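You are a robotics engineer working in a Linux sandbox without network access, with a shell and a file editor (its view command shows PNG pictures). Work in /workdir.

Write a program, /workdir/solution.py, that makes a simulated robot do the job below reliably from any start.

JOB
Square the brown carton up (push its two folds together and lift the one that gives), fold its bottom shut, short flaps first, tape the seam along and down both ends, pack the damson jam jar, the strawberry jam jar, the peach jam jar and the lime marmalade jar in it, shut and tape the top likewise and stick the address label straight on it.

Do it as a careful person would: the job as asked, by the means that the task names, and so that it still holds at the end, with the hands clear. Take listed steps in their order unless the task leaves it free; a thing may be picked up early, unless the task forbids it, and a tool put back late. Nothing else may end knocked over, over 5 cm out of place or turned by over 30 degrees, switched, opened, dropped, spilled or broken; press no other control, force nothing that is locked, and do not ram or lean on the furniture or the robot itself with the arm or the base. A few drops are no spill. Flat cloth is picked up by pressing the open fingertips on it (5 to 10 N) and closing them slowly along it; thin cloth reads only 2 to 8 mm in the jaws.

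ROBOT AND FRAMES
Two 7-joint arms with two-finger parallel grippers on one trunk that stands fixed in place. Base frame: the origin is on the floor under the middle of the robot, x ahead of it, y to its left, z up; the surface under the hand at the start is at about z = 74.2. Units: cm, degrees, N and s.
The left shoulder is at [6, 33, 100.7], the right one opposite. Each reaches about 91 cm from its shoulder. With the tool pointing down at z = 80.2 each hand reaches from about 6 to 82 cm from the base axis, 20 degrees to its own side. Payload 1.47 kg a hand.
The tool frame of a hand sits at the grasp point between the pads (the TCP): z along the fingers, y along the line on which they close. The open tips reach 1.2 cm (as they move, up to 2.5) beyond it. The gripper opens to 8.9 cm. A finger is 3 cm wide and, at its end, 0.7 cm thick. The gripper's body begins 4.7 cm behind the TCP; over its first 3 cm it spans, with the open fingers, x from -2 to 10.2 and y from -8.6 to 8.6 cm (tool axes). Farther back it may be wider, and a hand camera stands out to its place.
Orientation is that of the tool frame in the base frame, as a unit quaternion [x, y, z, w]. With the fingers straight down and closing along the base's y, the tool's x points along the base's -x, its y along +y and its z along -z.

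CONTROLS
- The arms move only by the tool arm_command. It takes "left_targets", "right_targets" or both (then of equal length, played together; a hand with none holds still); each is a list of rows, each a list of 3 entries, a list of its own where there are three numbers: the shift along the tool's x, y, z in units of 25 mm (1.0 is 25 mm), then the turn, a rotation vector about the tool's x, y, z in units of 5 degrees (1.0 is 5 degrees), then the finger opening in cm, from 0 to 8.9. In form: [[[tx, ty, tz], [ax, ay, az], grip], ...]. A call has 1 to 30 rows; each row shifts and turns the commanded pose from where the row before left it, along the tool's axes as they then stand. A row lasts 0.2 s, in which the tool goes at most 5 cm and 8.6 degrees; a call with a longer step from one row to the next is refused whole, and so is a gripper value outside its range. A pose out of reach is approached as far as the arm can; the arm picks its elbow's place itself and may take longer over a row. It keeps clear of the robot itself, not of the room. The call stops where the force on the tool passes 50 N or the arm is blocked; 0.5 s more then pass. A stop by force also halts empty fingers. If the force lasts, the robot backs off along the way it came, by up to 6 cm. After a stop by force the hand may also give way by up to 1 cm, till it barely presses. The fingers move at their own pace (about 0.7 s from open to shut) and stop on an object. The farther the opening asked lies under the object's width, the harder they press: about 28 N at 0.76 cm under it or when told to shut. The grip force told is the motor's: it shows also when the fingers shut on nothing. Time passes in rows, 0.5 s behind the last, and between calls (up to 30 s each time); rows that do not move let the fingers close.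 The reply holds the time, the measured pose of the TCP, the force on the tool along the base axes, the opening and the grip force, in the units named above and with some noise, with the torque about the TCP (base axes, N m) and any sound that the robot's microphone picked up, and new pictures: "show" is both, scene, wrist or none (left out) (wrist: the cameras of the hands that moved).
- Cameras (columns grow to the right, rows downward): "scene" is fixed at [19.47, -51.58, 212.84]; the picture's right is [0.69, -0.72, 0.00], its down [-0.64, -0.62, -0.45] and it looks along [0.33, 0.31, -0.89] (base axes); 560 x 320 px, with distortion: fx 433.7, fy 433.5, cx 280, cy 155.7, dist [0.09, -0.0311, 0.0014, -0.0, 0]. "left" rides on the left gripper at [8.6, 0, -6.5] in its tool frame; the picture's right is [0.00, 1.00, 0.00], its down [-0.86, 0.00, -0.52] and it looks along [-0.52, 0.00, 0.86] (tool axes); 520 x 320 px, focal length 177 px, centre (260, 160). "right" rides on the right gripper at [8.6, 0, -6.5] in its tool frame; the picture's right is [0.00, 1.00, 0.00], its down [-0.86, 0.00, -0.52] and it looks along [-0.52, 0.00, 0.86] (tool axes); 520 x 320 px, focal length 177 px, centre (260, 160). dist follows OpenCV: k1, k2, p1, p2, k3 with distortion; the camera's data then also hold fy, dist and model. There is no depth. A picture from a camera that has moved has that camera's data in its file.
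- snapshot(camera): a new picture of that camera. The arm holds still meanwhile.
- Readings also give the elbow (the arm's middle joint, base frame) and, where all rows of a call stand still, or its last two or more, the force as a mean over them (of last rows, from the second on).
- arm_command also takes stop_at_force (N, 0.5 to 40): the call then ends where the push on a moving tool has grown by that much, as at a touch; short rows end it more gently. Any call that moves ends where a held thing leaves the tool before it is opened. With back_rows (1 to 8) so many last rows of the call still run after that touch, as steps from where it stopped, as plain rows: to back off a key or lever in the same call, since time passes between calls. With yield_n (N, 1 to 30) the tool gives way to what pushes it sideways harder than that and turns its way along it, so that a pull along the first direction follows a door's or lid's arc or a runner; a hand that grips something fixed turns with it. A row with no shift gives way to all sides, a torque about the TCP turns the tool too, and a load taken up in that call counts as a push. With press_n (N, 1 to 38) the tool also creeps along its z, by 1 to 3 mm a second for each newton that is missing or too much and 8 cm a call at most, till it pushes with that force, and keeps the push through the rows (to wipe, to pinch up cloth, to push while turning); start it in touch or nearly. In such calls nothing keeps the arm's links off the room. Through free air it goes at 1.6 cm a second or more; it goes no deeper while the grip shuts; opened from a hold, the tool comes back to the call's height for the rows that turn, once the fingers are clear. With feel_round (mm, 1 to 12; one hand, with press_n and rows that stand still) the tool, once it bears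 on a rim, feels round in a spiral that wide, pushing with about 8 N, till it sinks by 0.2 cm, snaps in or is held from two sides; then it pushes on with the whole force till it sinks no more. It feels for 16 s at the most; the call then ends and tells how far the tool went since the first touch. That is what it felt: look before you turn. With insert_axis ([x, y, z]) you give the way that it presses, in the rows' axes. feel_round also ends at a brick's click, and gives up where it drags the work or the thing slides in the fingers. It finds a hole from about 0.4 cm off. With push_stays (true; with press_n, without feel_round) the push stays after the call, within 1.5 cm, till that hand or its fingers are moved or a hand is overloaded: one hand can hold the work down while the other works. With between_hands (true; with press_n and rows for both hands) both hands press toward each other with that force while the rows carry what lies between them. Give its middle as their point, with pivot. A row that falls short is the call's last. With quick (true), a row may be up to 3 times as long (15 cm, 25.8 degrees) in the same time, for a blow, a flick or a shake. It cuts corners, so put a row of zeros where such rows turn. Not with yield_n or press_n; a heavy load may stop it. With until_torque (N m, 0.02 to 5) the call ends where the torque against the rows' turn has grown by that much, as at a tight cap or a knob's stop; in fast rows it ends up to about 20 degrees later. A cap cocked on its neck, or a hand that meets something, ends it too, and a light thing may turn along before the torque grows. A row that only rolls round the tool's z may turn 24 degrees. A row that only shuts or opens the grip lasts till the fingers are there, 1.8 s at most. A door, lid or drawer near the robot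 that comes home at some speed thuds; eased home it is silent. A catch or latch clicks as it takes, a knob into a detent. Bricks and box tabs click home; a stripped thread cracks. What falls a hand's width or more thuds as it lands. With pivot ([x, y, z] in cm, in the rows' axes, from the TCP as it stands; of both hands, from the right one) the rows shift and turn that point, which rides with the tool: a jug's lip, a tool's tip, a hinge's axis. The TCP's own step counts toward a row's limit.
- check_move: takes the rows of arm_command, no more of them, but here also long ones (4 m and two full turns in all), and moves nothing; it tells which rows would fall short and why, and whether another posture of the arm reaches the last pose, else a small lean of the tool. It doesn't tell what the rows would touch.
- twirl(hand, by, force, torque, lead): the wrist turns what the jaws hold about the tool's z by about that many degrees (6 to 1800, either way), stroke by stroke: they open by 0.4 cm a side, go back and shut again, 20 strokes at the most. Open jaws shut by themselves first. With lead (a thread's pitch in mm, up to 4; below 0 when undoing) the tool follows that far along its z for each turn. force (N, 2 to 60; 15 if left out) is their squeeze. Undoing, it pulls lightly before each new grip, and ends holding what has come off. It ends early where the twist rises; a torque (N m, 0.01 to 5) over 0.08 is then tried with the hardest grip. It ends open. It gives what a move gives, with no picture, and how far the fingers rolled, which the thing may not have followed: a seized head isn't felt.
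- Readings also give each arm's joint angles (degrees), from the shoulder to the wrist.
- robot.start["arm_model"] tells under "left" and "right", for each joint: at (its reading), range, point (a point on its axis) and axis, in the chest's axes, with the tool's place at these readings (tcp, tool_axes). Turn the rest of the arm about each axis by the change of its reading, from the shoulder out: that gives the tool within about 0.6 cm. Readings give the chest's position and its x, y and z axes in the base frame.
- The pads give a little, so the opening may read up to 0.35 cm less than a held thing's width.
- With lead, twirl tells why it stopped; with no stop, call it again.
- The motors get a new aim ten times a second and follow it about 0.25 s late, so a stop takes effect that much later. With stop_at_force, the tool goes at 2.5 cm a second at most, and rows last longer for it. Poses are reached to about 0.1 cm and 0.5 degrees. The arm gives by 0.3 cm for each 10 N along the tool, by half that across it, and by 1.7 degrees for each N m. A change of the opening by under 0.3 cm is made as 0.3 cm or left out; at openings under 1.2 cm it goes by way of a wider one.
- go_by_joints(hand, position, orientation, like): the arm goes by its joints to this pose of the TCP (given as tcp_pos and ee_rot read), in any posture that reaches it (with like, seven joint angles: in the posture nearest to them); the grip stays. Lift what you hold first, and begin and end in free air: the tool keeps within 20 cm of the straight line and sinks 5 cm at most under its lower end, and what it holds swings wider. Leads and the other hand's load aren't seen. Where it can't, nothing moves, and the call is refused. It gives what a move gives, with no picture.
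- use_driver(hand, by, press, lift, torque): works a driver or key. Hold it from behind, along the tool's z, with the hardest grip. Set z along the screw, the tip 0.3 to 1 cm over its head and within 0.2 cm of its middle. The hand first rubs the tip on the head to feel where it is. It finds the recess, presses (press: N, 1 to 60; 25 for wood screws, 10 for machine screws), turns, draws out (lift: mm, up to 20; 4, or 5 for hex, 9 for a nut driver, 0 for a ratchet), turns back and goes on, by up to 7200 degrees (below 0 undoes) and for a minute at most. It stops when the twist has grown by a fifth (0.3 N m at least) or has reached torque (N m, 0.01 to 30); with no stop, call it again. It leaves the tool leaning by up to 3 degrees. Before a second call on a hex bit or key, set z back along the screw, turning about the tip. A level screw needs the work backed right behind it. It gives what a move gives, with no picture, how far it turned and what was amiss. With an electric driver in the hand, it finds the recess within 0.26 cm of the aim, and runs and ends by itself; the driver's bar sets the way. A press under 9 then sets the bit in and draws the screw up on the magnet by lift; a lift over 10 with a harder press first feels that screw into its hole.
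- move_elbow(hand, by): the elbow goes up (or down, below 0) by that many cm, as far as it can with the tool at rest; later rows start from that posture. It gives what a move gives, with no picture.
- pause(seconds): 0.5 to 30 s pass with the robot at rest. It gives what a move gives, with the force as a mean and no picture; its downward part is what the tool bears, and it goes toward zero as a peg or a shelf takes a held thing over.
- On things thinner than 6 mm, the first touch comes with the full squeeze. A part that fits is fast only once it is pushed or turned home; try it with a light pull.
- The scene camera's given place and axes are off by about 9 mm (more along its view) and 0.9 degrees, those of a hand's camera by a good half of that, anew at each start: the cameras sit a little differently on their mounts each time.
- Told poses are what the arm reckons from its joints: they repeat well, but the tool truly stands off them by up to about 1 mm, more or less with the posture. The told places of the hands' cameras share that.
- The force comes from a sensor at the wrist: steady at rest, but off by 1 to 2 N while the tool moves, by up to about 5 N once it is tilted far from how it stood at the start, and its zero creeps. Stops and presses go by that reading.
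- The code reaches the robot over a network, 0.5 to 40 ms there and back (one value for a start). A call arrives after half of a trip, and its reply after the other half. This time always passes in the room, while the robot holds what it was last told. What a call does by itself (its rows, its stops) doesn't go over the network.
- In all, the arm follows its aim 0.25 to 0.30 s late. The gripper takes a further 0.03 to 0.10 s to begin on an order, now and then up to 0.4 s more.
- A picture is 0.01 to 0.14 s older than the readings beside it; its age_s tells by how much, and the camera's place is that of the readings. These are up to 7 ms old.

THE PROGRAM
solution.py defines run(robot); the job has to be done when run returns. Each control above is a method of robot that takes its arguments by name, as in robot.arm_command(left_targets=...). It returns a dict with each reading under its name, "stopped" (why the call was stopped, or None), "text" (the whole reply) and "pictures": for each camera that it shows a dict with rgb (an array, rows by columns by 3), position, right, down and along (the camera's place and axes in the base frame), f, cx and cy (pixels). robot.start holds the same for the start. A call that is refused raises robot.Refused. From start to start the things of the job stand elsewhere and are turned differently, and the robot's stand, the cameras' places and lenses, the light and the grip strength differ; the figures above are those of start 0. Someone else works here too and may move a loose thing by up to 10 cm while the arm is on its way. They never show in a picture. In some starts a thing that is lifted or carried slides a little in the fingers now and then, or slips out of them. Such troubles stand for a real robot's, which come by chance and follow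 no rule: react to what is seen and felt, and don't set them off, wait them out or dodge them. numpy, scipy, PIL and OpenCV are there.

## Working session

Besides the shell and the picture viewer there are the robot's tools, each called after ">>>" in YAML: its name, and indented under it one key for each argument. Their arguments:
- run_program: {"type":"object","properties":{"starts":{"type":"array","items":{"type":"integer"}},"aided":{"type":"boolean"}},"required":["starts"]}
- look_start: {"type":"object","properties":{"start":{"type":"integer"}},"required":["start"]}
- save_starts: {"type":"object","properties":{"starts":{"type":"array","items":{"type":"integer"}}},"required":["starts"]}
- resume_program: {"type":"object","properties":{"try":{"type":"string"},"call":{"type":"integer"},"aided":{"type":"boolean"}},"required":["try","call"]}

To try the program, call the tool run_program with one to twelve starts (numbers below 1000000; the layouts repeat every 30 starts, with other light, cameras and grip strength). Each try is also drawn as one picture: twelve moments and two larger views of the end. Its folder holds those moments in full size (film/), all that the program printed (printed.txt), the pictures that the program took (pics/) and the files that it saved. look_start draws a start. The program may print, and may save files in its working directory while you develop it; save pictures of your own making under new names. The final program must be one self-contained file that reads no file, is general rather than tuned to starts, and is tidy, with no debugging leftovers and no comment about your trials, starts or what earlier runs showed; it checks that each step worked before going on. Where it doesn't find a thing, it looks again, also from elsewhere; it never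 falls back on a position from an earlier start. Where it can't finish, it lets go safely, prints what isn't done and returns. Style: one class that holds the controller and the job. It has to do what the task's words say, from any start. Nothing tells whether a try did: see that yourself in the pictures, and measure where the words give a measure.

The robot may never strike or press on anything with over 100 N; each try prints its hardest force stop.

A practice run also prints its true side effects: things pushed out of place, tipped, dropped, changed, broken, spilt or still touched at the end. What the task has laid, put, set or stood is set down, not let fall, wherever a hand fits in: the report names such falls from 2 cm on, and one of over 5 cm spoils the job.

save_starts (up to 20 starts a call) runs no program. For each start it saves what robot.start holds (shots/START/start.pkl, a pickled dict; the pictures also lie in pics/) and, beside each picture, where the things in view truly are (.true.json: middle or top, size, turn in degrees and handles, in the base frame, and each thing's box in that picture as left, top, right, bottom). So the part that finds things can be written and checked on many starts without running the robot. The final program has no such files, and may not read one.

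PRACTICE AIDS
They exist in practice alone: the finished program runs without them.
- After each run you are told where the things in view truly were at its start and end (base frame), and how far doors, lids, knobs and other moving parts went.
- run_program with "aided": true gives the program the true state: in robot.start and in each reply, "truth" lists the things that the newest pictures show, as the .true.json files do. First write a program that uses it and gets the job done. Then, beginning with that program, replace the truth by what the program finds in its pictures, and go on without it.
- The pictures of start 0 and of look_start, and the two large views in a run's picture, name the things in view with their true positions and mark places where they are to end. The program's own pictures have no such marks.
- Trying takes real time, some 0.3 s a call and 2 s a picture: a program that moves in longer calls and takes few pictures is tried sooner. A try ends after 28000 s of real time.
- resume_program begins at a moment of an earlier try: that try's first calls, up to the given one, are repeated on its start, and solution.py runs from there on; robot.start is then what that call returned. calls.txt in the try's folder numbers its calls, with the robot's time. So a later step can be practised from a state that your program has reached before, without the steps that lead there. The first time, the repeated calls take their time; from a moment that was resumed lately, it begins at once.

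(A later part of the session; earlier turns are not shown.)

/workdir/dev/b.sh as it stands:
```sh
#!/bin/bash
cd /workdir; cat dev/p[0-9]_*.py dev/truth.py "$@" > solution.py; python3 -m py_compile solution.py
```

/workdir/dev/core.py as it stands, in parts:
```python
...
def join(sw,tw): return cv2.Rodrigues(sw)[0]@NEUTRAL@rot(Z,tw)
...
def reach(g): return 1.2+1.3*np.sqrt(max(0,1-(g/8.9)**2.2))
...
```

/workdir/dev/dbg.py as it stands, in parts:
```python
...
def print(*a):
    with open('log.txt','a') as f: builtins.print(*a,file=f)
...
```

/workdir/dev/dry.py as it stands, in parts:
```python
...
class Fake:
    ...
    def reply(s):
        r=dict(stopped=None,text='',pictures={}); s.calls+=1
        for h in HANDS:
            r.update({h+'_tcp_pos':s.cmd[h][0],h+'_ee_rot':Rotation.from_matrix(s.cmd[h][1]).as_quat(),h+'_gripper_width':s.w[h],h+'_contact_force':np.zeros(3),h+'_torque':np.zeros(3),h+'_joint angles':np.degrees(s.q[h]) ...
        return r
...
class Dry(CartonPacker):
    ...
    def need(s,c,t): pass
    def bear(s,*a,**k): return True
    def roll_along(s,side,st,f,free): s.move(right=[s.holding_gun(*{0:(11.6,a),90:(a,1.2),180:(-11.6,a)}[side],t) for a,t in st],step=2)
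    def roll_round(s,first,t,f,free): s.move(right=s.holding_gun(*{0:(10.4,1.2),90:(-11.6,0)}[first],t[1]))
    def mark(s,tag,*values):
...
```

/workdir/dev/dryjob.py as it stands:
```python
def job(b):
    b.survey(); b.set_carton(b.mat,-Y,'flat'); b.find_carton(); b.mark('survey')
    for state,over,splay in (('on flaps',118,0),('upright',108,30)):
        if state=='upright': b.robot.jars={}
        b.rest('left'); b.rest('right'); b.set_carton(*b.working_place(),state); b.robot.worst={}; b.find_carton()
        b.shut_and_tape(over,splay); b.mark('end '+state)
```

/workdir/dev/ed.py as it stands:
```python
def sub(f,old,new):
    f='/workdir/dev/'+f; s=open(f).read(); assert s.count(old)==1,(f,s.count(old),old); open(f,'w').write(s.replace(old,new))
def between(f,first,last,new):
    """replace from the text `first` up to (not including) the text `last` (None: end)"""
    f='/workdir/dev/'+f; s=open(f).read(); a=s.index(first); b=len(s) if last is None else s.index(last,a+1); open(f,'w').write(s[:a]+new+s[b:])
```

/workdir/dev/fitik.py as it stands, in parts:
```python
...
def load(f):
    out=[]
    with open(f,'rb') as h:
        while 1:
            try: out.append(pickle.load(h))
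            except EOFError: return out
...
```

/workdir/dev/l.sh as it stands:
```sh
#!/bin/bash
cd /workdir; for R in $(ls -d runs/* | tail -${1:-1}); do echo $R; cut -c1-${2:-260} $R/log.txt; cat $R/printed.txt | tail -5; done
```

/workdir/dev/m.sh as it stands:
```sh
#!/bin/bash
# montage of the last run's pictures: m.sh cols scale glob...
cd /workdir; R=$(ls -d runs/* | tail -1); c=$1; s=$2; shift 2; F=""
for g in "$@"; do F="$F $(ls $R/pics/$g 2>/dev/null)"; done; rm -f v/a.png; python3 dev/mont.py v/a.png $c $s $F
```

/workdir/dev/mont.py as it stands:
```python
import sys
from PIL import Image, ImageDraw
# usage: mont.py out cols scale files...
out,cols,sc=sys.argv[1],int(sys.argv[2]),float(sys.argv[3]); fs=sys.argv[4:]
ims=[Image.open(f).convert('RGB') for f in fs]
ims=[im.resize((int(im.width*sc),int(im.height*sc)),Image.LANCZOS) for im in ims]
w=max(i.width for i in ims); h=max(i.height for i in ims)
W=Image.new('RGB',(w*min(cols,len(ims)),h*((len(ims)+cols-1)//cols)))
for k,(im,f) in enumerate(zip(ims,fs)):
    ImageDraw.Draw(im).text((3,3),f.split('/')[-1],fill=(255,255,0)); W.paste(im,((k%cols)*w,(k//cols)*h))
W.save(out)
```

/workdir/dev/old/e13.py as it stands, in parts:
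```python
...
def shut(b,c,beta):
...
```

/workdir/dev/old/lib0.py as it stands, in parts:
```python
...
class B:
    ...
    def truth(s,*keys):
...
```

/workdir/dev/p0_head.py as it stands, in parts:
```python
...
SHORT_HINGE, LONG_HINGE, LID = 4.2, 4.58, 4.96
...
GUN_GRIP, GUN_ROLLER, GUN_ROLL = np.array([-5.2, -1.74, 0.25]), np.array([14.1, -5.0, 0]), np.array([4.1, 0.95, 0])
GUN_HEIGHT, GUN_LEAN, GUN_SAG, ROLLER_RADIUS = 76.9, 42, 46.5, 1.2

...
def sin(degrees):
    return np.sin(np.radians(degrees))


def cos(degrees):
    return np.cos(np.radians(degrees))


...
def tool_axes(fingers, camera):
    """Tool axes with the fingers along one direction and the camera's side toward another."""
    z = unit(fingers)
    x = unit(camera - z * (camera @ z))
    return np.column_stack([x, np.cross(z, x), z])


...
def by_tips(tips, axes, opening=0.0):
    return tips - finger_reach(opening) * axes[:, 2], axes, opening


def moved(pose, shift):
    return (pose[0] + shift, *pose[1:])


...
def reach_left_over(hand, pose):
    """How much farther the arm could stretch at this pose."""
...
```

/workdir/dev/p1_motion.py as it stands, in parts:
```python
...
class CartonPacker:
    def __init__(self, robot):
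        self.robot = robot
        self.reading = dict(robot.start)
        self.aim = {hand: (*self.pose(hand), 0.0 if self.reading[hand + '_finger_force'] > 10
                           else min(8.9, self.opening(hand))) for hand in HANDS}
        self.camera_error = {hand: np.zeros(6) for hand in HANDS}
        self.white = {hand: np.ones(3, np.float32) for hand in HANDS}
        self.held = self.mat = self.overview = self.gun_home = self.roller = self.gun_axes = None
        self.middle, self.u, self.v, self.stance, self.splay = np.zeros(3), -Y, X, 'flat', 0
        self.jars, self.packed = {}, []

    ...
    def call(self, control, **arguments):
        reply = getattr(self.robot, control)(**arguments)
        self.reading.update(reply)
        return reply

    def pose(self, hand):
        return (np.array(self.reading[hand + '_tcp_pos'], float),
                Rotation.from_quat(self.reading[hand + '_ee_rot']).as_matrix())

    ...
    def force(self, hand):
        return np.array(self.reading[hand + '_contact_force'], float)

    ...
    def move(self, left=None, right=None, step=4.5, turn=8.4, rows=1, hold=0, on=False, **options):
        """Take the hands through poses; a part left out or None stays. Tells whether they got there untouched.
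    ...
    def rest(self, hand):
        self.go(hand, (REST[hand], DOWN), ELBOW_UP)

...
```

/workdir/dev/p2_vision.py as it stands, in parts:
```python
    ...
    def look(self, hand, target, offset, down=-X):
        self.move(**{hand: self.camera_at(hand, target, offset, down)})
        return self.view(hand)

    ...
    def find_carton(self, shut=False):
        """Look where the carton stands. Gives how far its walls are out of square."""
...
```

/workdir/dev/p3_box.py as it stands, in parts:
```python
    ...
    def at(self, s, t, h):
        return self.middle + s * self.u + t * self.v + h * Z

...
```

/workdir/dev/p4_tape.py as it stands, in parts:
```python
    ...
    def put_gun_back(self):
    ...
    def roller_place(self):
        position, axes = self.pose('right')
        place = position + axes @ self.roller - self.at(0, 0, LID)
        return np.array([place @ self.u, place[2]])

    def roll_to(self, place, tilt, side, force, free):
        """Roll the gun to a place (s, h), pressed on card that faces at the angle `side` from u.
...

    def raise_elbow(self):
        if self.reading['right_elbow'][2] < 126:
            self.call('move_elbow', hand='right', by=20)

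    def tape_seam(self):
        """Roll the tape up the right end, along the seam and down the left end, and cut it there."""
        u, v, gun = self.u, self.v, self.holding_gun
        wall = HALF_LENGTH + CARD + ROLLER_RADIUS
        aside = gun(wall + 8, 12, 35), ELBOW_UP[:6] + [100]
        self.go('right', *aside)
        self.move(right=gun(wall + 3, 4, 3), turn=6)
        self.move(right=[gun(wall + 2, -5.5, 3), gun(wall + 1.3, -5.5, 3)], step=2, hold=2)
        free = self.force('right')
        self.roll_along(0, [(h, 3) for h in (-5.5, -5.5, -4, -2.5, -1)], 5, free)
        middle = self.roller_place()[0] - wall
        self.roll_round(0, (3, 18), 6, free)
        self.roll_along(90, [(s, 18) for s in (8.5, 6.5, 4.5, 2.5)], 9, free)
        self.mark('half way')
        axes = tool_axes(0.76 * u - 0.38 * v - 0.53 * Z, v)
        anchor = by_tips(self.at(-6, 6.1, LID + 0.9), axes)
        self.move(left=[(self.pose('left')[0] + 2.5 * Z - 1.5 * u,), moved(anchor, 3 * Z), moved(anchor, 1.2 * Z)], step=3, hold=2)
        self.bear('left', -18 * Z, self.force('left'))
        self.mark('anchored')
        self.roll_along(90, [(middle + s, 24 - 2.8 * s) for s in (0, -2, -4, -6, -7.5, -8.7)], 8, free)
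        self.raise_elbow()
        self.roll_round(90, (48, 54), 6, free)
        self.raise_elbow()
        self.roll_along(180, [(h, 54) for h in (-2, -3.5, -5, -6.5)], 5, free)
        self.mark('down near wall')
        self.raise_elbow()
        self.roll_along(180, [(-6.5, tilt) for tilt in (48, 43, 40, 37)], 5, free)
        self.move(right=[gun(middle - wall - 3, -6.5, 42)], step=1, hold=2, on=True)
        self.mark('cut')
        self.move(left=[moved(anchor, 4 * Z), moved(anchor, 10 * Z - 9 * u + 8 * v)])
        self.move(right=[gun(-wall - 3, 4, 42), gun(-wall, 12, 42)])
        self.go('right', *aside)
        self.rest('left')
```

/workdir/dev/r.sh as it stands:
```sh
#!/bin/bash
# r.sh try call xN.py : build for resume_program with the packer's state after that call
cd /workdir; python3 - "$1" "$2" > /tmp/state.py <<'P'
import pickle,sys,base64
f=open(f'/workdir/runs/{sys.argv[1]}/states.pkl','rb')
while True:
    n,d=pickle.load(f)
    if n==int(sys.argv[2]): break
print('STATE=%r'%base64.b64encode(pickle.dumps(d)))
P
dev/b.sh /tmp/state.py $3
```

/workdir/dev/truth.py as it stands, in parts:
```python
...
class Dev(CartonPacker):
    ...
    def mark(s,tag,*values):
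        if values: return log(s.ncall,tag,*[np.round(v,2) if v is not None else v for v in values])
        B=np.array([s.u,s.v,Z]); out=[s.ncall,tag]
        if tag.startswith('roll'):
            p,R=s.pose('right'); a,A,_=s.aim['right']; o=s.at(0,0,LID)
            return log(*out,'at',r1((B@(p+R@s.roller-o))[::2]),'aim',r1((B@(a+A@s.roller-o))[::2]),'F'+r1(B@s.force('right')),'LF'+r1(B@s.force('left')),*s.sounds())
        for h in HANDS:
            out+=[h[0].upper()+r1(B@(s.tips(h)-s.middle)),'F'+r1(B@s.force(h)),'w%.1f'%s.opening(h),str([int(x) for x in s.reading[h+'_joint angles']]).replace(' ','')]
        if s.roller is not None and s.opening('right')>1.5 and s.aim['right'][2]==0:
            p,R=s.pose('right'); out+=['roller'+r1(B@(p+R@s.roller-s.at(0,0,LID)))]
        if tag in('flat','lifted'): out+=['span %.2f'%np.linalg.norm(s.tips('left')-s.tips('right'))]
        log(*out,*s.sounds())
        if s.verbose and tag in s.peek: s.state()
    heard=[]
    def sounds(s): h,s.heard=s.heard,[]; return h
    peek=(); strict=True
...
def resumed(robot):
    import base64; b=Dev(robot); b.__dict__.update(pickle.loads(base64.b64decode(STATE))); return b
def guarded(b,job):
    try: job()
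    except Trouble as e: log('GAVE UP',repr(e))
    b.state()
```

```bash
cd /workdir && python3 - <<'E'
exec(open('dev/ed.py').read())
between('p4_tape.py',"    def roll_round(","    def raise_elbow",'''    def roll_round(self, corner, first, tilts, force, free):
        """Roll round the edge where the roller's ways along two faces meet, from the face at the angle `first`."""
        centre, radius = corner - EDGE_RADIUS * np.sign(corner), EDGE_RADIUS
        for side, tilt in zip(np.linspace(first, first + 90, 7), np.linspace(*tilts, 7)):
            face = np.array([cos(side), sin(side)])
            for _ in range(4):
                push = self.roll_to(centre + radius * face, tilt, side, force, free) @ face
                radius += 0.05 * (push - force)
                if push > 0.4 * force:
                    break
            self.need(push > 0.4 * force, 'the roller does not bear on the edge of the carton')

''')
sub('p4_tape.py',"self.roll_round(0, (3, 18), 6, free)","self.roll_round(np.array([middle + wall, ROLLER_RADIUS + 0.2]), 0, (3, 18), 6, free)")
sub('p4_tape.py',"self.roll_round(90, (48, 54), 6, free)","self.roll_round(np.array([middle - wall, self.roller_place()[1]]), 90, (48, 54), 6, free)")
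sub('p4_tape.py',"(0, -2, -4, -6, -7.5, -8.7)","(0, -2, -4, -6, -7.5, -8.8)")
sub('p0_head.py',"GUN_HEIGHT, GUN_LEAN, GUN_SAG, ROLLER_RADIUS = 76.9, 42, 46.5, 1.2","GUN_HEIGHT, GUN_LEAN, GUN_SAG, ROLLER_RADIUS, EDGE_RADIUS = 76.9, 42, 46.5, 1.2, 1.7")
sub('dry.py',"def roll_round(s,first,t,f,free)","def roll_round(s,c,first,t,f,free)")
E
cat > dev/x2.py <<'E'
def run(robot):
    b=resumed(robot); b.peek=('cut',)
    def job():
        b.tape_seam(); b.put_gun_back(); b.rest('right')
        b.look('left',b.at(-10,0,3),-16*b.u+10*Z,-b.u); b.rest('left'); b.look('right',b.at(10,0,3),16*b.u+12*Z,b.u);  b.look('right',b.at(0,0,5),22*Z,-b.v)
    guarded(b,job)
E
dev/r.sh 050_start0 99 dev/x2.py; sed -n 97,102p runs/050_start0/calls.txt | cut -c1-150
```

```text
97 191.6 s arm_command
98 193.7 s arm_command
99 193.7 s snapshot
100 197.1 s go_by_joints
101 199.1 s arm_command
102 201.3 s arm_command
```

>>> resume_program:
  try: "050_start0"
  call: 99
  aided: true

```text
start 0: the program ran to its end; ended at 314 s after 71 calls; force stops 0; side effects: none; picture: runs/051_start0/film.png
truly, at the start (base frame, cm): brown carton middle [60.0, -11.0, 74.4], turned -90.0 degrees; damson jam jar middle [53.1, 16.0, 77.1], turned -117.0 degrees; brown carton inside top [56.0, -11.0, 81.5], turned -90.0 degrees; strawberry jam jar middle [47.0, 5.7, 77.2], turned 133.0 degrees; peach jam jar middle [49.5, 25.4, 77.1], turned 138.0 degrees; lime marmalade jar middle [63.3, 19.9, 77.1], turned 174.0 degrees; address label middle [71.0, 13.0, 81.5], turned -90.0 degrees; brown carton left bottom flap middle [52.3, -8.0, 75.0], turned to 0.0 degrees (shut 90.0, open 0.0); brown carton front bottom flap middle [51.9, -11.0, 74.4], turned to 0.0 degrees (shut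 90.0, open 0.0); brown carton back bottom flap middle [51.9, -25.0, 75.3], turned to 0.0 degrees (shut 90.0, open 0.0); brown carton left wall middle [60.0, -8.0, 75.0], turned to 2.0 degrees (shut 90.0, open 0.0); brown carton back wall middle [60.0, -25.0, 75.3], turned to 178.0 degrees (shut 90.0, open 0.0); brown carton left top flap middle [67.7, -8.0, 75.0], turned to 0.0 degrees (shut 90.0, open 0.0); brown carton front top flap middle [68.1, -11.0, 74.4], turned to 0.0 degrees (shut 90.0, open 0.0); brown carton back top flap middle [68.1, -25.0, 75.3], turned to 0.0 degrees (shut 90.0, open 0.0)
truly, at the end (base frame, cm): brown carton middle [59.0, -26.6, 85.8], turned -26.0 degrees; damson jam jar middle [53.1, 16.0, 77.1], turned -117.0 degrees; brown carton inside top [62.1, -20.2, 89.8], turned -26.0 degrees; strawberry jam jar middle [47.0, 5.7, 77.2], turned 133.0 degrees; peach jam jar middle [49.5, 25.4, 77.1], turned 138.0 degrees; lime marmalade jar middle [63.3, 19.9, 77.1], turned 174.0 degrees; address label middle [71.0, 13.0, 81.5], turned -90.0 degrees; brown carton front bottom flap middle [60.6, -23.4, 90.4], turned to 90.2 degrees (shut 90.0, open 0.0); brown carton left bottom flap middle [56.3, -17.5, 90.0], turned to 89.8 degrees (shut 90.0, open 0.0); brown carton back bottom flap middle [64.0, -17.1, 90.4], turned to 90.1 degrees (shut 90.0, open 0.0); brown carton right bottom flap middle [68.3, -23.0, 90.0], turned to 89.8 degrees (shut 90.0, open 0.0); brown carton left wall middle [53.1, -15.8, 85.8], turned to 88.3 degrees (shut 90.0, open 0.0); brown carton back wall middle [65.6, -13.8, 85.8], turned to 91.7 degrees (shut 90.0, open 0.0); brown carton right wall middle [71.5, -24.6, 85.8], turned to 88.3 degrees (shut 90.0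, open 0.0); brown carton front top flap middle [59.0, -26.6, 77.7], turned to 0.3 degrees (shut 90.0, open 0.0); brown carton left top flap middle [53.1, -15.8, 78.1], turned to 0.0 degrees (shut 90.0, open 0.0)
truly, parts that move: brown carton left bottom flap turns from 90 (shut) to 0 (open) degrees: 0 at the start, 0 to 103.9 on the way, 89.8 at the end; brown carton front bottom flap turns from 90 (shut) to 0 (open) degrees: 0 at the start, -0.2 to 90.3 on the way, 90.2 at the end; brown carton back bottom flap turns from 90 (shut) to 0 (open) degrees: 0 at the start, 0 to 90.3 on the way, 90.1 at the end; brown carton left wall turns from 90 (shut) to 0 (open) degrees: 2 at the start, 2 to 135 on the way, 88.3 at the end; brown carton back wall turns from 90 (shut) to 0 (open) degrees: 178 at the start, 45 to 178 on the way, 91.7 at the end; brown carton left top flap turns from 90 (shut) to 0 (open) degrees: 0 at the start, 0 to 0 on the way, 0 at the end; brown carton front top flap turns from 90 (shut) to 0 (open) degrees: 0 at the start, -0.7 to 1 on the way, 0.3 at the end; brown carton back top flap turns from 90 (shut) to 0 (open) degrees: 0 at the start, -0.3 to 1.7 on the way, -0.3 at the end
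```

```bash
cd /workdir && dev/l.sh 1 230 | grep -v ' fit .*jar'
```

```text
runs/051_start0
103 roll 12.9 -5.5 3 0 f=-0.3,-0.2 at [12.1,-5.5] aim [12.1,-5.4] F[0.5,-0.3,-4.1] LF[0.8,0.4,16.1]
104 roll 12.1 -5.5 3 0 f=2.6,0.3 at [11.9,-5.4] aim [11.3,-5.4] F[3.4,-0.2,-3.6] LF[0.5,0.3,16.3]
105 roll 11.9 -5.5 3 0 f=3.2,0.4 at [11.8,-5.5] aim [11.1,-5.4] F[3.9,-0.4,-3.5] LF[0.5,0.4,16.3]
106 roll 11.8 -4.0 3 0 f=3.2,-0.3 at [11.7,-4.0] aim [11.0,-3.9] F[4.0,-0.0,-4.2] LF[0.4,0.3,16.4]
107 roll 11.7 -2.5 3 0 f=3.7,-0.1 at [11.7,-2.5] aim [10.9,-2.4] F[4.5,-0.5,-4.0] LF[0.3,0.4,16.4] rip
108 roll 11.7 -1.0 3 0 f=3.7,-0.5 at [11.7,-1.0] aim [10.9,-0.9] F[4.5,-0.1,-4.4] LF[-0.3,0.5,16.6] rip
109 roll 11.7 -0.3 3 0 f=4.4,-0.5 at [11.6,-0.3] aim [10.7,-0.2] F[5.1,-0.5,-4.4] LF[0.3,0.3,16.4]
110 roll 11.5 0.1 5 15 f=4.4,1.0 at [11.5,0.2] aim [10.6,0.1] F[5.2,-0.2,-2.9] LF[0.3,0.3,16.4]
111 roll 11.3 0.5 8 30 f=4.2,2.9 at [11.3,0.6] aim [10.5,0.3] F[4.9,0.2,-1.0] LF[0.2,0.4,16.3] rip
112 roll 11.0 0.8 10 45 f=3.2,3.5 at [11.0,0.8] aim [10.3,0.5] F[4.0,0.1,-0.4] LF[0.3,0.4,16.5]
113 roll 10.7 0.9 13 60 f=3.9,2.0 at [10.9,0.9] aim [10.2,0.7] F[4.7,0.4,-1.9] LF[0.5,0.3,16.4]
114 roll 10.3 1.0 15 75 f=4.5,2.6 at [10.8,1.0] aim [10.0,0.7] F[5.2,0.1,-1.3] LF[0.5,0.2,16.2]
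115 roll 10.0 0.9 18 90 f=4.9,2.8 at [10.8,1.0] aim [9.9,0.6] F[5.6,0.0,-1.1] LF[0.5,0.3,16.3]
116 roll 8.5 1.0 18 90 f=1.6,10.6 at [9.0,1.5] aim [8.4,0.5] F[2.3,0.3,6.7] LF[1.0,0.4,16.1]
117 roll 6.5 1.5 18 90 f=1.0,7.1 at [6.6,1.5] aim [6.4,1.0] F[1.7,0.1,3.2] LF[0.8,0.3,16.1] rip
118 roll 4.5 1.5 18 90 f=0.8,7.6 at [4.6,1.5] aim [4.4,1.1] F[1.5,0.3,3.7] LF[0.3,0.4,16.4] rip
119 roll 2.5 1.5 18 90 f=1.2,8.1 at [2.7,1.5] aim [2.4,1.1] F[1.9,-0.1,4.2] LF[0.7,0.6,16.2] rip
119 half way L[-4.3,0.2,5.9] F[0.7,0.6,16.2] w3.6 [43,34,15,89,108,-17,-106] R[0.1,1.1,24.2] F[1.9,-0.1,4.2] w2.2 [-35,-19,39,123,49,38,97] roller[2.7,0.0,1.5]
124 anchored L[-6.3,6.3,5.3] F[0.5,0.2,17.4] w0.0 [-11,51,65,89,142,-14,-87] R[0.1,1.2,24.2] F[1.8,-0.2,4.2] w2.2 [-35,-19,39,123,49,38,97] roller[2.6,0.0,1.5]
125 roll 0.1 1.5 24 90 f=0.9,7.4 at [0.2,1.5] aim [-0.1,1.0] F[1.6,-0.1,3.5] LF[0.5,0.2,17.6] rip
126 roll -1.9 1.5 29 90 f=0.8,7.4 at [-1.9,1.4] aim [-2.2,1.0] F[1.5,0.2,3.5] LF[0.4,0.3,17.5] rip
127 roll -3.9 1.4 35 90 f=1.0,7.0 at [-4.0,1.4] aim [-4.3,0.9] F[1.8,0.2,3.1] LF[0.3,0.4,17.6] rip, rip
128 roll -5.9 1.4 40 90 f=1.2,7.4 at [-6.0,1.3] aim [-6.3,0.8] F[2.0,0.3,3.5] LF[0.2,0.0,17.5] rip
129 roll -7.4 1.3 45 90 f=1.0,7.6 at [-7.4,1.3] aim [-7.8,0.6] F[1.7,0.4,3.7] LF[0.2,0.0,17.5] rip
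130 roll -8.7 1.3 48 90 f=0.5,7.6 at [-8.8,1.3] aim [-9.2,0.6] F[1.2,0.6,3.7] LF[0.2,0.1,17.5]
  !! 131  ['right hand out of reach, approached as far as the arm can: row 1'] [[-11, 51, 65, 89, 142, -14, -87], [-2, -47, 41, 159, -8, 4, 161]]
132 roll -9.8 1.3 48 90 f=1.4,6.7 at [-9.8,1.3] aim [-10.1,0.7] F[2.1,0.5,2.8] LF[0.4,0.0,17.4] rip
133 roll -10.3 1.2 49 105 f=0.6,6.7 at [-10.1,1.3] aim [-10.4,0.8] F[1.3,0.3,2.8] LF[0.3,0.1,17.4]
134 roll -10.7 1.1 50 120 f=-0.6,6.9 at [-10.5,1.2] aim [-10.6,0.7] F[0.1,0.6,3.0] LF[0.5,0.0,17.4]
135 roll -11.1 0.8 51 135 f=-3.3,4.7 at [-11.2,0.7] aim [-10.8,0.6] F[-2.6,0.5,0.8] LF[0.8,-0.0,17.3]
136 roll -11.3 0.4 52 150 f=-3.0,6.2 at [-11.2,0.6] aim [-10.9,0.4] F[-2.2,0.3,2.3] LF[0.6,-0.0,17.4]
137 roll -11.5 0.0 53 165 f=-3.8,7.7 at [-11.2,0.6] aim [-10.9,0.2] F[-3.0,0.8,3.8] LF[0.8,-0.2,17.2]
138 roll -11.5 -0.4 54 180 f=-6.2,10.6 at [-11.3,0.5] aim [-10.9,-0.1] F[-5.4,0.7,6.7] LF[1.1,-0.1,17.2]
  !! 139  ['right hand out of reach, approached as far as the arm can: row 1'] [[-11, 51, 65, 89, 142, -14, -87], [-3, -52, 49, 160, -17, 4, 175]]
140 roll -11.3 -2.0 54 180 f=-1.8,-0.5 at [-11.1,-2.0] aim [-10.8,-1.7] F[-1.1,0.4,-4.4] LF[2.8,-0.3,16.7] rip
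141 roll -11.1 -2.0 54 180 f=-3.1,0.1 at [-11.0,-2.0] aim [-10.5,-1.7] F[-2.3,0.7,-3.8] LF[3.2,-0.1,16.8] rip
142 roll -11.0 -3.5 54 180 f=-2.4,-0.4 at [-10.9,-3.5] aim [-10.5,-3.2] F[-1.7,0.3,-4.3] LF[3.1,0.2,17.0]
143 roll -10.9 -5.0 54 180 f=-3.4,-0.6 at [-10.8,-5.0] aim [-10.3,-4.7] F[-2.6,0.6,-4.5] LF[2.9,0.1,17.0]
144 roll -10.8 -6.5 54 180 f=-2.7,-0.1 at [-10.7,-6.5] aim [-10.3,-6.2] F[-2.0,0.4,-4.0] LF[2.9,0.2,17.1]
144 down near wall L[-6.2,6.4,5.3] F[2.9,0.2,17.1] w0.0 [-11,51,65,88,142,-13,-87] R[-22.7,1.2,11.7] F[-2.0,0.4,-4.0] w2.2 [-14,-51,67,165,0,-8,169] roller[-10.7,-0.0,-6.5]
  !! 145  ['right hand out of reach, approached as far as the arm can: row 1'] [[-11, 51, 65, 88, 142, -13, -87], [-14, -51, 67, 165, 0, -8, 169]]
146 roll -10.7 -6.5 48 180 f=-1.4,-0.2 at [-10.4,-6.4] aim [-10.1,-6.2] F[-0.6,0.0,-4.1] LF[3.0,0.4,16.9]
147 roll -10.4 -6.5 48 180 f=-2.8,-0.3 at [-10.3,-6.6] aim [-9.8,-6.2] F[-2.0,-0.2,-4.2] LF[2.8,0.5,17.1]
148 roll -10.3 -6.5 43 180 f=-6.6,2.2 at [-10.4,-6.4] aim [-9.7,-6.2] F[-5.8,-1.2,-1.7] LF[3.6,0.4,16.6] snap
149 roll -10.4 -6.5 40 180 f=-7.5,3.3 at [-10.4,-6.3] aim [-9.7,-6.3] F[-6.7,-1.2,-0.6] LF[4.1,0.6,16.4]
150 roll -10.4 -6.5 37 180 f=-9.3,4.9 at [-10.4,-6.2] aim [-9.7,-6.3] F[-8.5,-2.3,1.0] LF[4.3,1.0,16.5]
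151 cut L[-6.2,6.5,5.3] F[2.2,1.0,17.2] w0.0 [-11,51,65,88,142,-14,-87] R[-23.9,1.2,13.7] F[1.0,0.3,-4.5] w2.2 [-2,-44,53,162,11,1,157] roller[-14.6,-0.1,-6.6]
      lbo=89.8 babo=90.1 lw=88.3 baw=91.7 fbo=90.2 lt=0.0 rbo=89.8 bat=-0.3 | bc[3.2,-4.7,0.1] lw[-8.1,0.2,0.0] baw[0.5,9.4,0.1] -26.0
159 gun down L[-43.4,23.0,23.7] F[0.0,0.1,0.3] w0.0 [5,-23,7,114,2,88,11] R[18.2,-22.8,-10.3] F[0.4,0.1,-1.0] w2.2 [-81,56,67,134,43,-28,-94] roller[33.3,-13.0,-15.9]
      fbo=90.2 lbo=89.8 babo=90.1 rbo=89.8 lw=88.3 baw=91.7 rw=88.3 ft=0.3 lt=0.0 | bc[3.0,-4.6,0.0] lw[-8.3,0.1,0.0] baw[0.2,9.5,0.0] rw[11.6,4.7,0.0] -26.0
```

```bash
cd /workdir
ls runs/051_start0/pics runs/051_start0/film | head -40; dev/m.sh 2 1.3 '*left.png' '*right.png'
```

```text
runs/051_start0/film:
00_0s.png
01_23s.png
02_39s.png
03_60s.png
04_84s.png
05_105s.png
06_144s.png
07_171s.png
08_203s.png
09_257s.png
10_291s.png
11_314s.png

runs/051_start0/pics:
124_right.json
124_right.png
183_scene.json
183_scene.png
196_left.json
196_left.png
200_right.json
200_right.png
202_right.json
202_right.png
203_scene.json
203_scene.png
```

View /workdir/v/a.png

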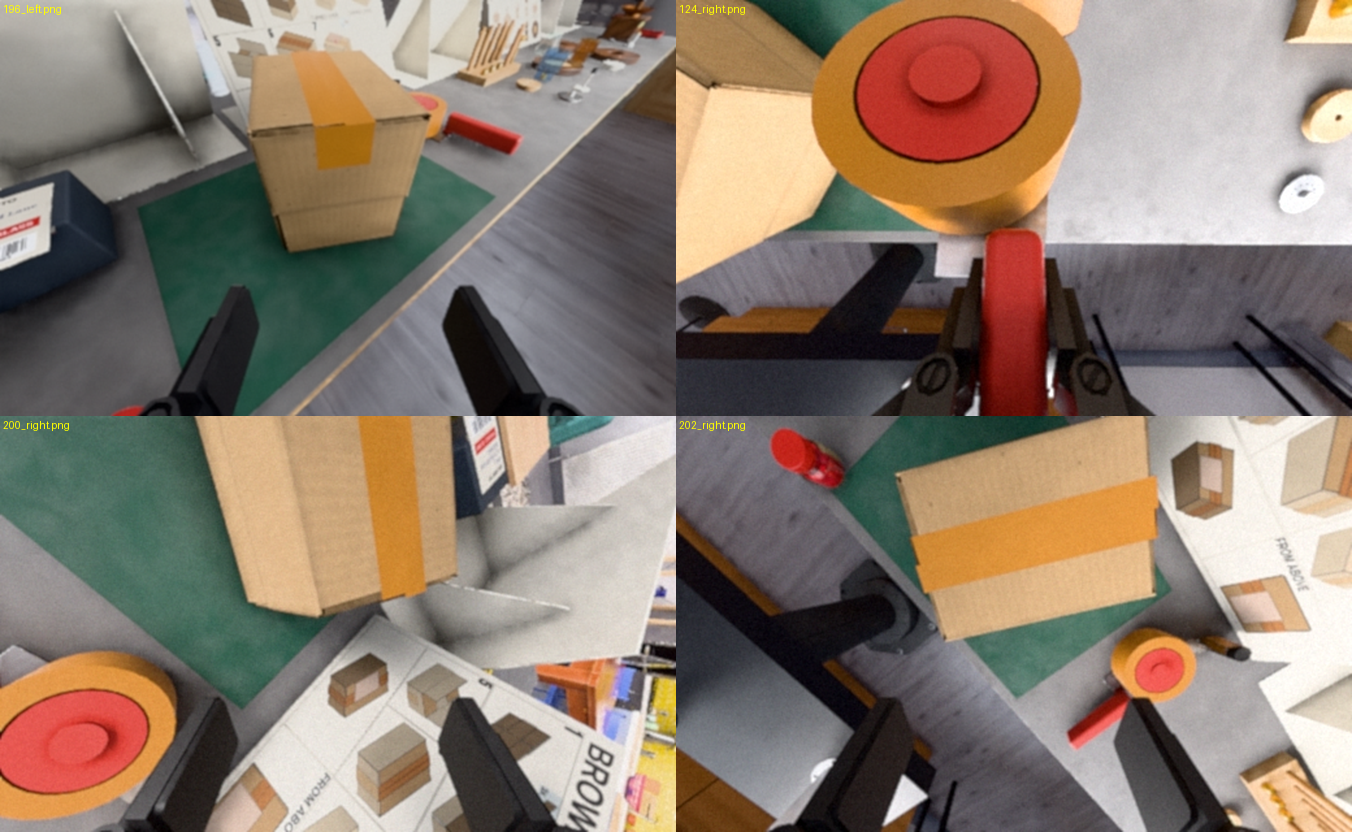

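```bash
cd /workdir && python3 - <<'E'
import pickle
f=open('runs/051_start0/calls.pkl','rb')
while True:
    c=pickle.load(f)
    if c['n']==148: print({k:(v if k!='text' else v) for k,v in c['after'].items() if 'left' not in k and 'right' not in k}); break
E
python3 - <<'E'
exec(open('/workdir/dev/ed.py').read())
sub('p4_tape.py',"""                push = self.roll_to(centre + radius * face, tilt, side, force, free) @ face
""","""                push = np.linalg.norm(self.roll_to(centre + radius * face, tilt, side, force, free))
""")
sub('p0_head.py',"46.5, 1.2, 1.7","46.5, 1.2, 1.35")
sub('p4_tape.py',"""        axes = tool_axes(0.76 * u - 0.38 * v - 0.53 * Z, v)
        anchor = by_tips(self.at(-6, 6.1, LID + 0.9), axes)
        self.move(left=[(self.pose('left')[0] + 2.5 * Z - 1.5 * u,), moved(anchor, 3 * Z), moved(anchor, 1.2 * Z)], step=3, hold=2)
        self.bear('left', -18 * Z, self.force('left'))
""","""        anchor = self.anchoring()
        self.move(left=[(self.pose('left')[0] + 2.5 * Z - 1.5 * u,), moved(anchor, 3 * Z - 5 * u), moved(anchor, 1.2 * Z)],
                  step=3, hold=2)
        self.bear('left', -22 * Z, self.force('left'))
""")
sub('p4_tape.py',"    def raise_elbow(",'''    def anchoring(self):
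        """The left fingertips on the lid beside the gun's way, as near the carton's middle as they reach."""
        axes = tool_axes(0.76 * self.u - 0.38 * self.v - 0.53 * Z, self.v + 0.55 * Z)
        poses = [by_tips(self.at(s, 5.8, LID + 0.9), axes) for s in range(0, -7, -1)]
        return next((pose for pose in poses if reach_left_over('left', pose) > 2.5), poses[-1])

    def raise_elbow(''')
sub('p4_tape.py',"""        self.roll_along(180, [(-6.5, tilt) for tilt in (48, 43, 40, 37)], 5, free)
        self.move(right=[gun(middle - wall - 3, -6.5, 42)], step=1, hold=2, on=True)
""","""        self.sounds = ''
        for tilt in (48, 44, 41, 38, 35):
            if 'snap' not in self.sounds:
                self.roll_along(180, [(-6.8, tilt)], 5, free)
        self.move(right=[gun(middle - wall - 3, -6.8, 42)], step=1, hold=2, on=True)
""")
sub('p4_tape.py',"(-2, -3.5, -5, -6.5)], 5, free)","(-1, -2.5, -4, -5.5, -6.8)], 5, free)")
sub('p4_tape.py',"(-5.5, -5.5, -4, -2.5, -1)], 5, free)","(-6, -6, -4.5, -3, -1.5)], 5, free)")
sub('p4_tape.py',"[gun(wall + 2, -5.5, 3), gun(wall + 1.3, -5.5, 3)]","[gun(wall + 2, -6, 3), gun(wall + 1.3, -6, 3)]")
sub('p1_motion.py',"        self.reading.update(reply)\n","        self.reading.update(reply)\n        self.sounds += ''.join(re.findall(r'heard:.*', reply['text']))\n")
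sub('p1_motion.py',"        self.jars, self.packed = {}, []","        self.jars, self.packed, self.sounds = {}, [], ''")
s=open('/workdir/dev/truth.py').read().replace('s.sounds()','s.noises()').replace('def sounds(s)','def noises(s)'); open('/workdir/dev/truth.py','w').write(s)
E
python3 dev/dry.py | grep -v 'view flat'
```

```text
{'stopped': None, 'text': "clock: 270.4\nleft_tcp_pos: [57.79, -10.28, 92.38]\nleft_ee_rot: [0.821, 0.297, 0.046, 0.485]\nleft_contact_force: [3.1, -1.9, 16.6]\nleft_torque: [-0.01, -0.07, 0.0]\nleft_gripper_width: 0.0\nleft_finger_force: 22.3\nleft_joint angles: [-11.6, 51.2, 65.6, 88.9, 142.6, -13.9, -87.7]\nleft_elbow: [30.7, 33.18, 117.41]\nright_tcp_pos: [42.92, -8.32, 101.03]\nright_ee_rot: [-0.492, 0.736, -0.16, 0.437]\nright_contact_force: [-5.3, 2.7, -1.7]\nright_torque: [0.5, 0.72, 0.1]\nright_gripper_width: 2.2\nright_finger_force: 28.2\nright_joint angles: [-5.1, -38.2, 45.2, 162.7, -0.9, -4.4, 159.3]\nright_elbow: [-8.8, -27.89, 126.0]\nright joints allow a turn about the tool's z of: [80.0, -360.0]\nchest position: [-0.02, 0.01, 100.69]\nchest axes: [[1.0, 0.0, 0.0004], [0.0, 1.0, -0.0001], [-0.0004, 0.0001, 1.0]]\nheard: snap", 'clock': 270.4, 'chest position': [-0.02, 0.01, 100.69], 'chest axes': [[1.0, 0.0, 0.0004], [0.0, 1.0, -0.0001], [-0.0004, 0.0001, 1.0]], 'heard': 'snap'}
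down near wall | R J7 | n=30 0:-2.0 1:-2.0 2:-2.0 3:-2.0 4:-2.0
down near wall | arms | n=30 13:-1.4 22:-1.4 27:-1.0 24:-1.0 25:-0.9
cut | arms | n=30 13:-0.6 22:-0.6 7:-0.2 26:-0.2 3:-0.2
gun down | arms | n=18 5:-0.8 18:-0.8 1:-0.8 2:-0.8 8:-0.8
gun down | R table | n=30 6:-0.9 4:-0.9 0:-0.9 23:-0.9 29:-0.9
gun down | R board | n=30 5:-0.7 29:-0.7 0:-0.7 4:-0.7 23:-0.7
far flap | L ik | n=5 27:-0.3 25:-0.3 10:-0.3 24:-0.3 6:-0.3
far flap | L J5 | n=5 6:-5.0 10:-5.0 24:-5.0 25:-5.0 27:-5.0
far flap | L J7 | n=5 6:-1.5 10:-1.5 24:-1.5 25:-1.5 27:-1.5
over | L J5 | n=5 10:-3.4 25:-3.4 6:-3.4 27:-3.4 24:-3.4
over | L torso | n=5 10:-1.5 25:-1.5 24:-1.5 27:-1.5 6:-1.4
cut | R J7 | n=2 9:-0.5 15:-0.5
down near wall | R torso | n=5 20:-1.4 28:-1.4 22:-0.9 13:-0.8 19:-0.5
cut | R J3 | n=5 19:-2.9 13:-2.3 28:-2.2 20:-2.1 22:-2.0
gun down | R J3 | n=5 28:-1.1 13:-1.1 20:-1.1 22:-1.0 19:-0.7
short ready | R reach | n=1 19:-2.0
half way | R reach | n=1 19:-1.7
```

```bash
cd /workdir && python3 - <<'E'
exec(open('/workdir/dev/ed.py').read())
sub('p1_motion.py',"""''.join(re.findall(r'heard:.*', reply['text']))""","""reply.get('heard') or ''""")
E
PAIR=1 python3 dev/dry.py 13 | head -12;  sed -i 's/0.76 \* self.u - 0.38 \* self.v - 0.53 \* Z/0.73 * self.u - 0.46 * self.v - 0.5 * Z/' dev/p4_tape.py; python3 dev/dry.py 13 22 27 0 19 20 | grep -v 'view flat'
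```

```text
2 70 87 118 [ 67.  -17.4  93.1] [ 66.7 -18.7  92.5] 1.4391535721141144
61 70 95 118 [ 44.4   5.5 111.1] [ 43.7  -0.3 113.1] 1.4258434613379514
61 70 91 118 [ 44.4   5.5 111.1] [ 41.1   2.  111.5] 0.06099275106761848
61 70 91 118 [ 44.4   5.5 111.1] [ 41.1   2.  109. ] 0.4829653298019423
48 70 79 118 [ 59.  -10.2  99.3] [ 58.  -11.1  99.1] 1.33784015883735
62 70 91 118 [ 48.7   3.4 109.6] [ 45.   -1.4 108.9] 1.3828610457434243
62 70 95 118 [ 48.7   3.4 109.6] [ 44.8  -1.3 108.5] 1.432516925850413
62 70 95 118 [ 48.7   3.4 109.6] [ 44.3  -0.8 108.7] 1.4270073352479251
61 70 95 118 [ 44.4   5.5 111.1] [ 42.8   0.5 108. ] 1.3362362557029668
61 70 91 118 [ 44.4   5.5 111.1] [ 42.5   0.8 108.7] 0.8706413897099052
61 70 91 118 [ 44.4   5.5 111.1] [ 42.5   0.8 108.7] 0.8706245878781962
2 70 87 118 [ 67.  -17.4  86.5] [ 66.7 -18.7  85.9] 1.438568066257093
down near wall | R J7 | n=6 13:-2.0 22:-2.0 27:-2.0 0:-2.0 20:-2.0
down near wall | R torso | n=4 20:-1.4 22:-0.9 13:-0.8 19:-0.5
gun down | R table | n=6 0:-0.9 27:-0.9 13:-0.9 22:-0.9 19:-0.9
gun down | R board | n=6 0:-0.7 27:-0.7 20:-0.7 13:-0.7 22:-0.7
cut | R J3 | n=4 19:-2.9 13:-2.3 20:-2.1 22:-2.0
gun down | R J3 | n=4 13:-1.1 20:-1.1 22:-1.0 19:-0.7
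far flap | L ik | n=1 27:-0.3
far flap | L J5 | n=1 27:-5.0
far flap | L J7 | n=1 27:-1.5
over | L J5 | n=1 27:-3.4
over | L torso | n=1 27:-1.5
gun down | arms | n=1 0:-0.5
short ready | R reach | n=1 19:-2.0
half way | R reach | n=1 19:-1.7Exception ignored on flushing sys.stdout:
BrokenPipeError: [Errno 32] Broken pipe
```

```bash
cd /workdir && cat > dev/x2.py <<'E'
def run(robot):
    b=resumed(robot); b.peek=('cut',); b.sounds=''
    def job():
        b.tape_seam(); b.put_gun_back(); b.rest('right'); b.find_carton(shut=True)
        b.look('right',b.at(10,0,3),12*b.u+14*Z-6*b.v,-b.v); b.rest('right'); b.look('left',b.at(-10,0,3),-16*b.u+10*Z,-b.u); b.rest('left')
    guarded(b,job)
E
dev/r.sh 050_start0 99 dev/x2.py
```

```text
(no output)
```

>>> resume_program:
  try: "050_start0"
  call: 99
  aided: true

```text
start 0: the program ran to its end; ended at 314 s after 75 calls; force stops 0; side effects: none; picture: runs/052_start0/film.png
truly, at the start (base frame, cm): brown carton middle [60.0, -11.0, 74.4], turned -90.0 degrees; damson jam jar middle [53.1, 16.0, 77.1], turned -117.0 degrees; brown carton inside top [56.0, -11.0, 81.5], turned -90.0 degrees; strawberry jam jar middle [47.0, 5.7, 77.2], turned 133.0 degrees; peach jam jar middle [49.5, 25.4, 77.1], turned 138.0 degrees; lime marmalade jar middle [63.3, 19.9, 77.1], turned 174.0 degrees; address label middle [71.0, 13.0, 81.5], turned -90.0 degrees; brown carton left bottom flap middle [52.3, -8.0, 75.0], turned to 0.0 degrees (shut 90.0, open 0.0); brown carton front bottom flap middle [51.9, -11.0, 74.4], turned to 0.0 degrees (shut 90.0, open 0.0); brown carton back bottom flap middle [51.9, -25.0, 75.3], turned to 0.0 degrees (shut 90.0, open 0.0); brown carton left wall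 middle [60.0, -8.0, 75.0], turned to 2.0 degrees (shut 90.0, open 0.0); brown carton back wall middle [60.0, -25.0, 75.3], turned to 178.0 degrees (shut 90.0, open 0.0); brown carton left top flap middle [67.7, -8.0, 75.0], turned to 0.0 degrees (shut 90.0, open 0.0); brown carton front top flap middle [68.1, -11.0, 74.4], turned to 0.0 degrees (shut 90.0, open 0.0); brown carton back top flap middle [68.1, -25.0, 75.3], turned to 0.0 degrees (shut 90.0, open 0.0)
truly, at the end (base frame, cm): brown carton middle [55.8, -26.7, 85.8], turned -37.0 degrees; damson jam jar middle [53.1, 16.0, 77.1], turned -117.0 degrees; brown carton inside top [60.1, -20.9, 89.8], turned -37.0 degrees; strawberry jam jar middle [47.0, 5.7, 77.2], turned 133.0 degrees; peach jam jar middle [49.5, 25.4, 77.1], turned 138.0 degrees; lime marmalade jar middle [63.3, 19.9, 77.1], turned 174.0 degrees; address label middle [71.0, 13.0, 81.5], turned -90.0 degrees; brown carton front bottom flap middle [57.9, -23.8, 90.4], turned to 90.2 degrees (shut 90.0, open 0.0); brown carton left bottom flap middle [54.9, -17.2, 90.0], turned to 89.8 degrees (shut 90.0, open 0.0); brown carton back bottom flap middle [62.6, -18.3, 90.4], turned to 90.2 degrees (shut 90.0, open 0.0); brown carton left wall middle [52.1, -14.9, 85.8], turned to 88.3 degrees (shut 90.0, open 0.0); brown carton front top flap middle [55.8, -26.7, 77.7], turned to -0.5 degrees (shut 90.0, open 0.0); brown carton back wall middle [64.7, -15.4, 85.8], turned to 91.7 degrees (shut 90.0, open 0.0); brown carton left top flap middle [52.1, -14.9, 78.1], turned to 0.0 degrees (shut 90.0, open 0.0); red tape gun middle [63.7, -48.2, 76.9], turned 4.0 degrees
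truly, parts that move: brown carton left bottom flap turns from 90 (shut) to 0 (open) degrees: 0 at the start, 0 to 90 on the way, 89.8 at the end; brown carton front bottom flap turns from 90 (shut) to 0 (open) degrees: 0 at the start, 0 to 90.3 on the way, 90.2 at the end; brown carton back bottom flap turns from 90 (shut) to 0 (open) degrees: 0 at the start, 0 to 90.4 on the way, 90.2 at the end; brown carton left wall turns from 90 (shut) to 0 (open) degrees: 2 at the start, 2 to 88.3 on the way, 88.3 at the end; brown carton back wall turns from 90 (shut) to 0 (open) degrees: 178 at the start, 91.7 to 178 on the way, 91.7 at the end; brown carton left top flap turns from 90 (shut) to 0 (open) degrees: 0 at the start, 0 to 0 on the way, 0 at the end; brown carton front top flap turns from 90 (shut) to 0 (open) degrees: 0 at the start, -0.7 to 0.1 on the way, -0.5 at the end; brown carton back top flap turns from 90 (shut) to 0 (open) degrees: 0 at the start, 0 to 1.3 on the way, 1.3 at the end
```

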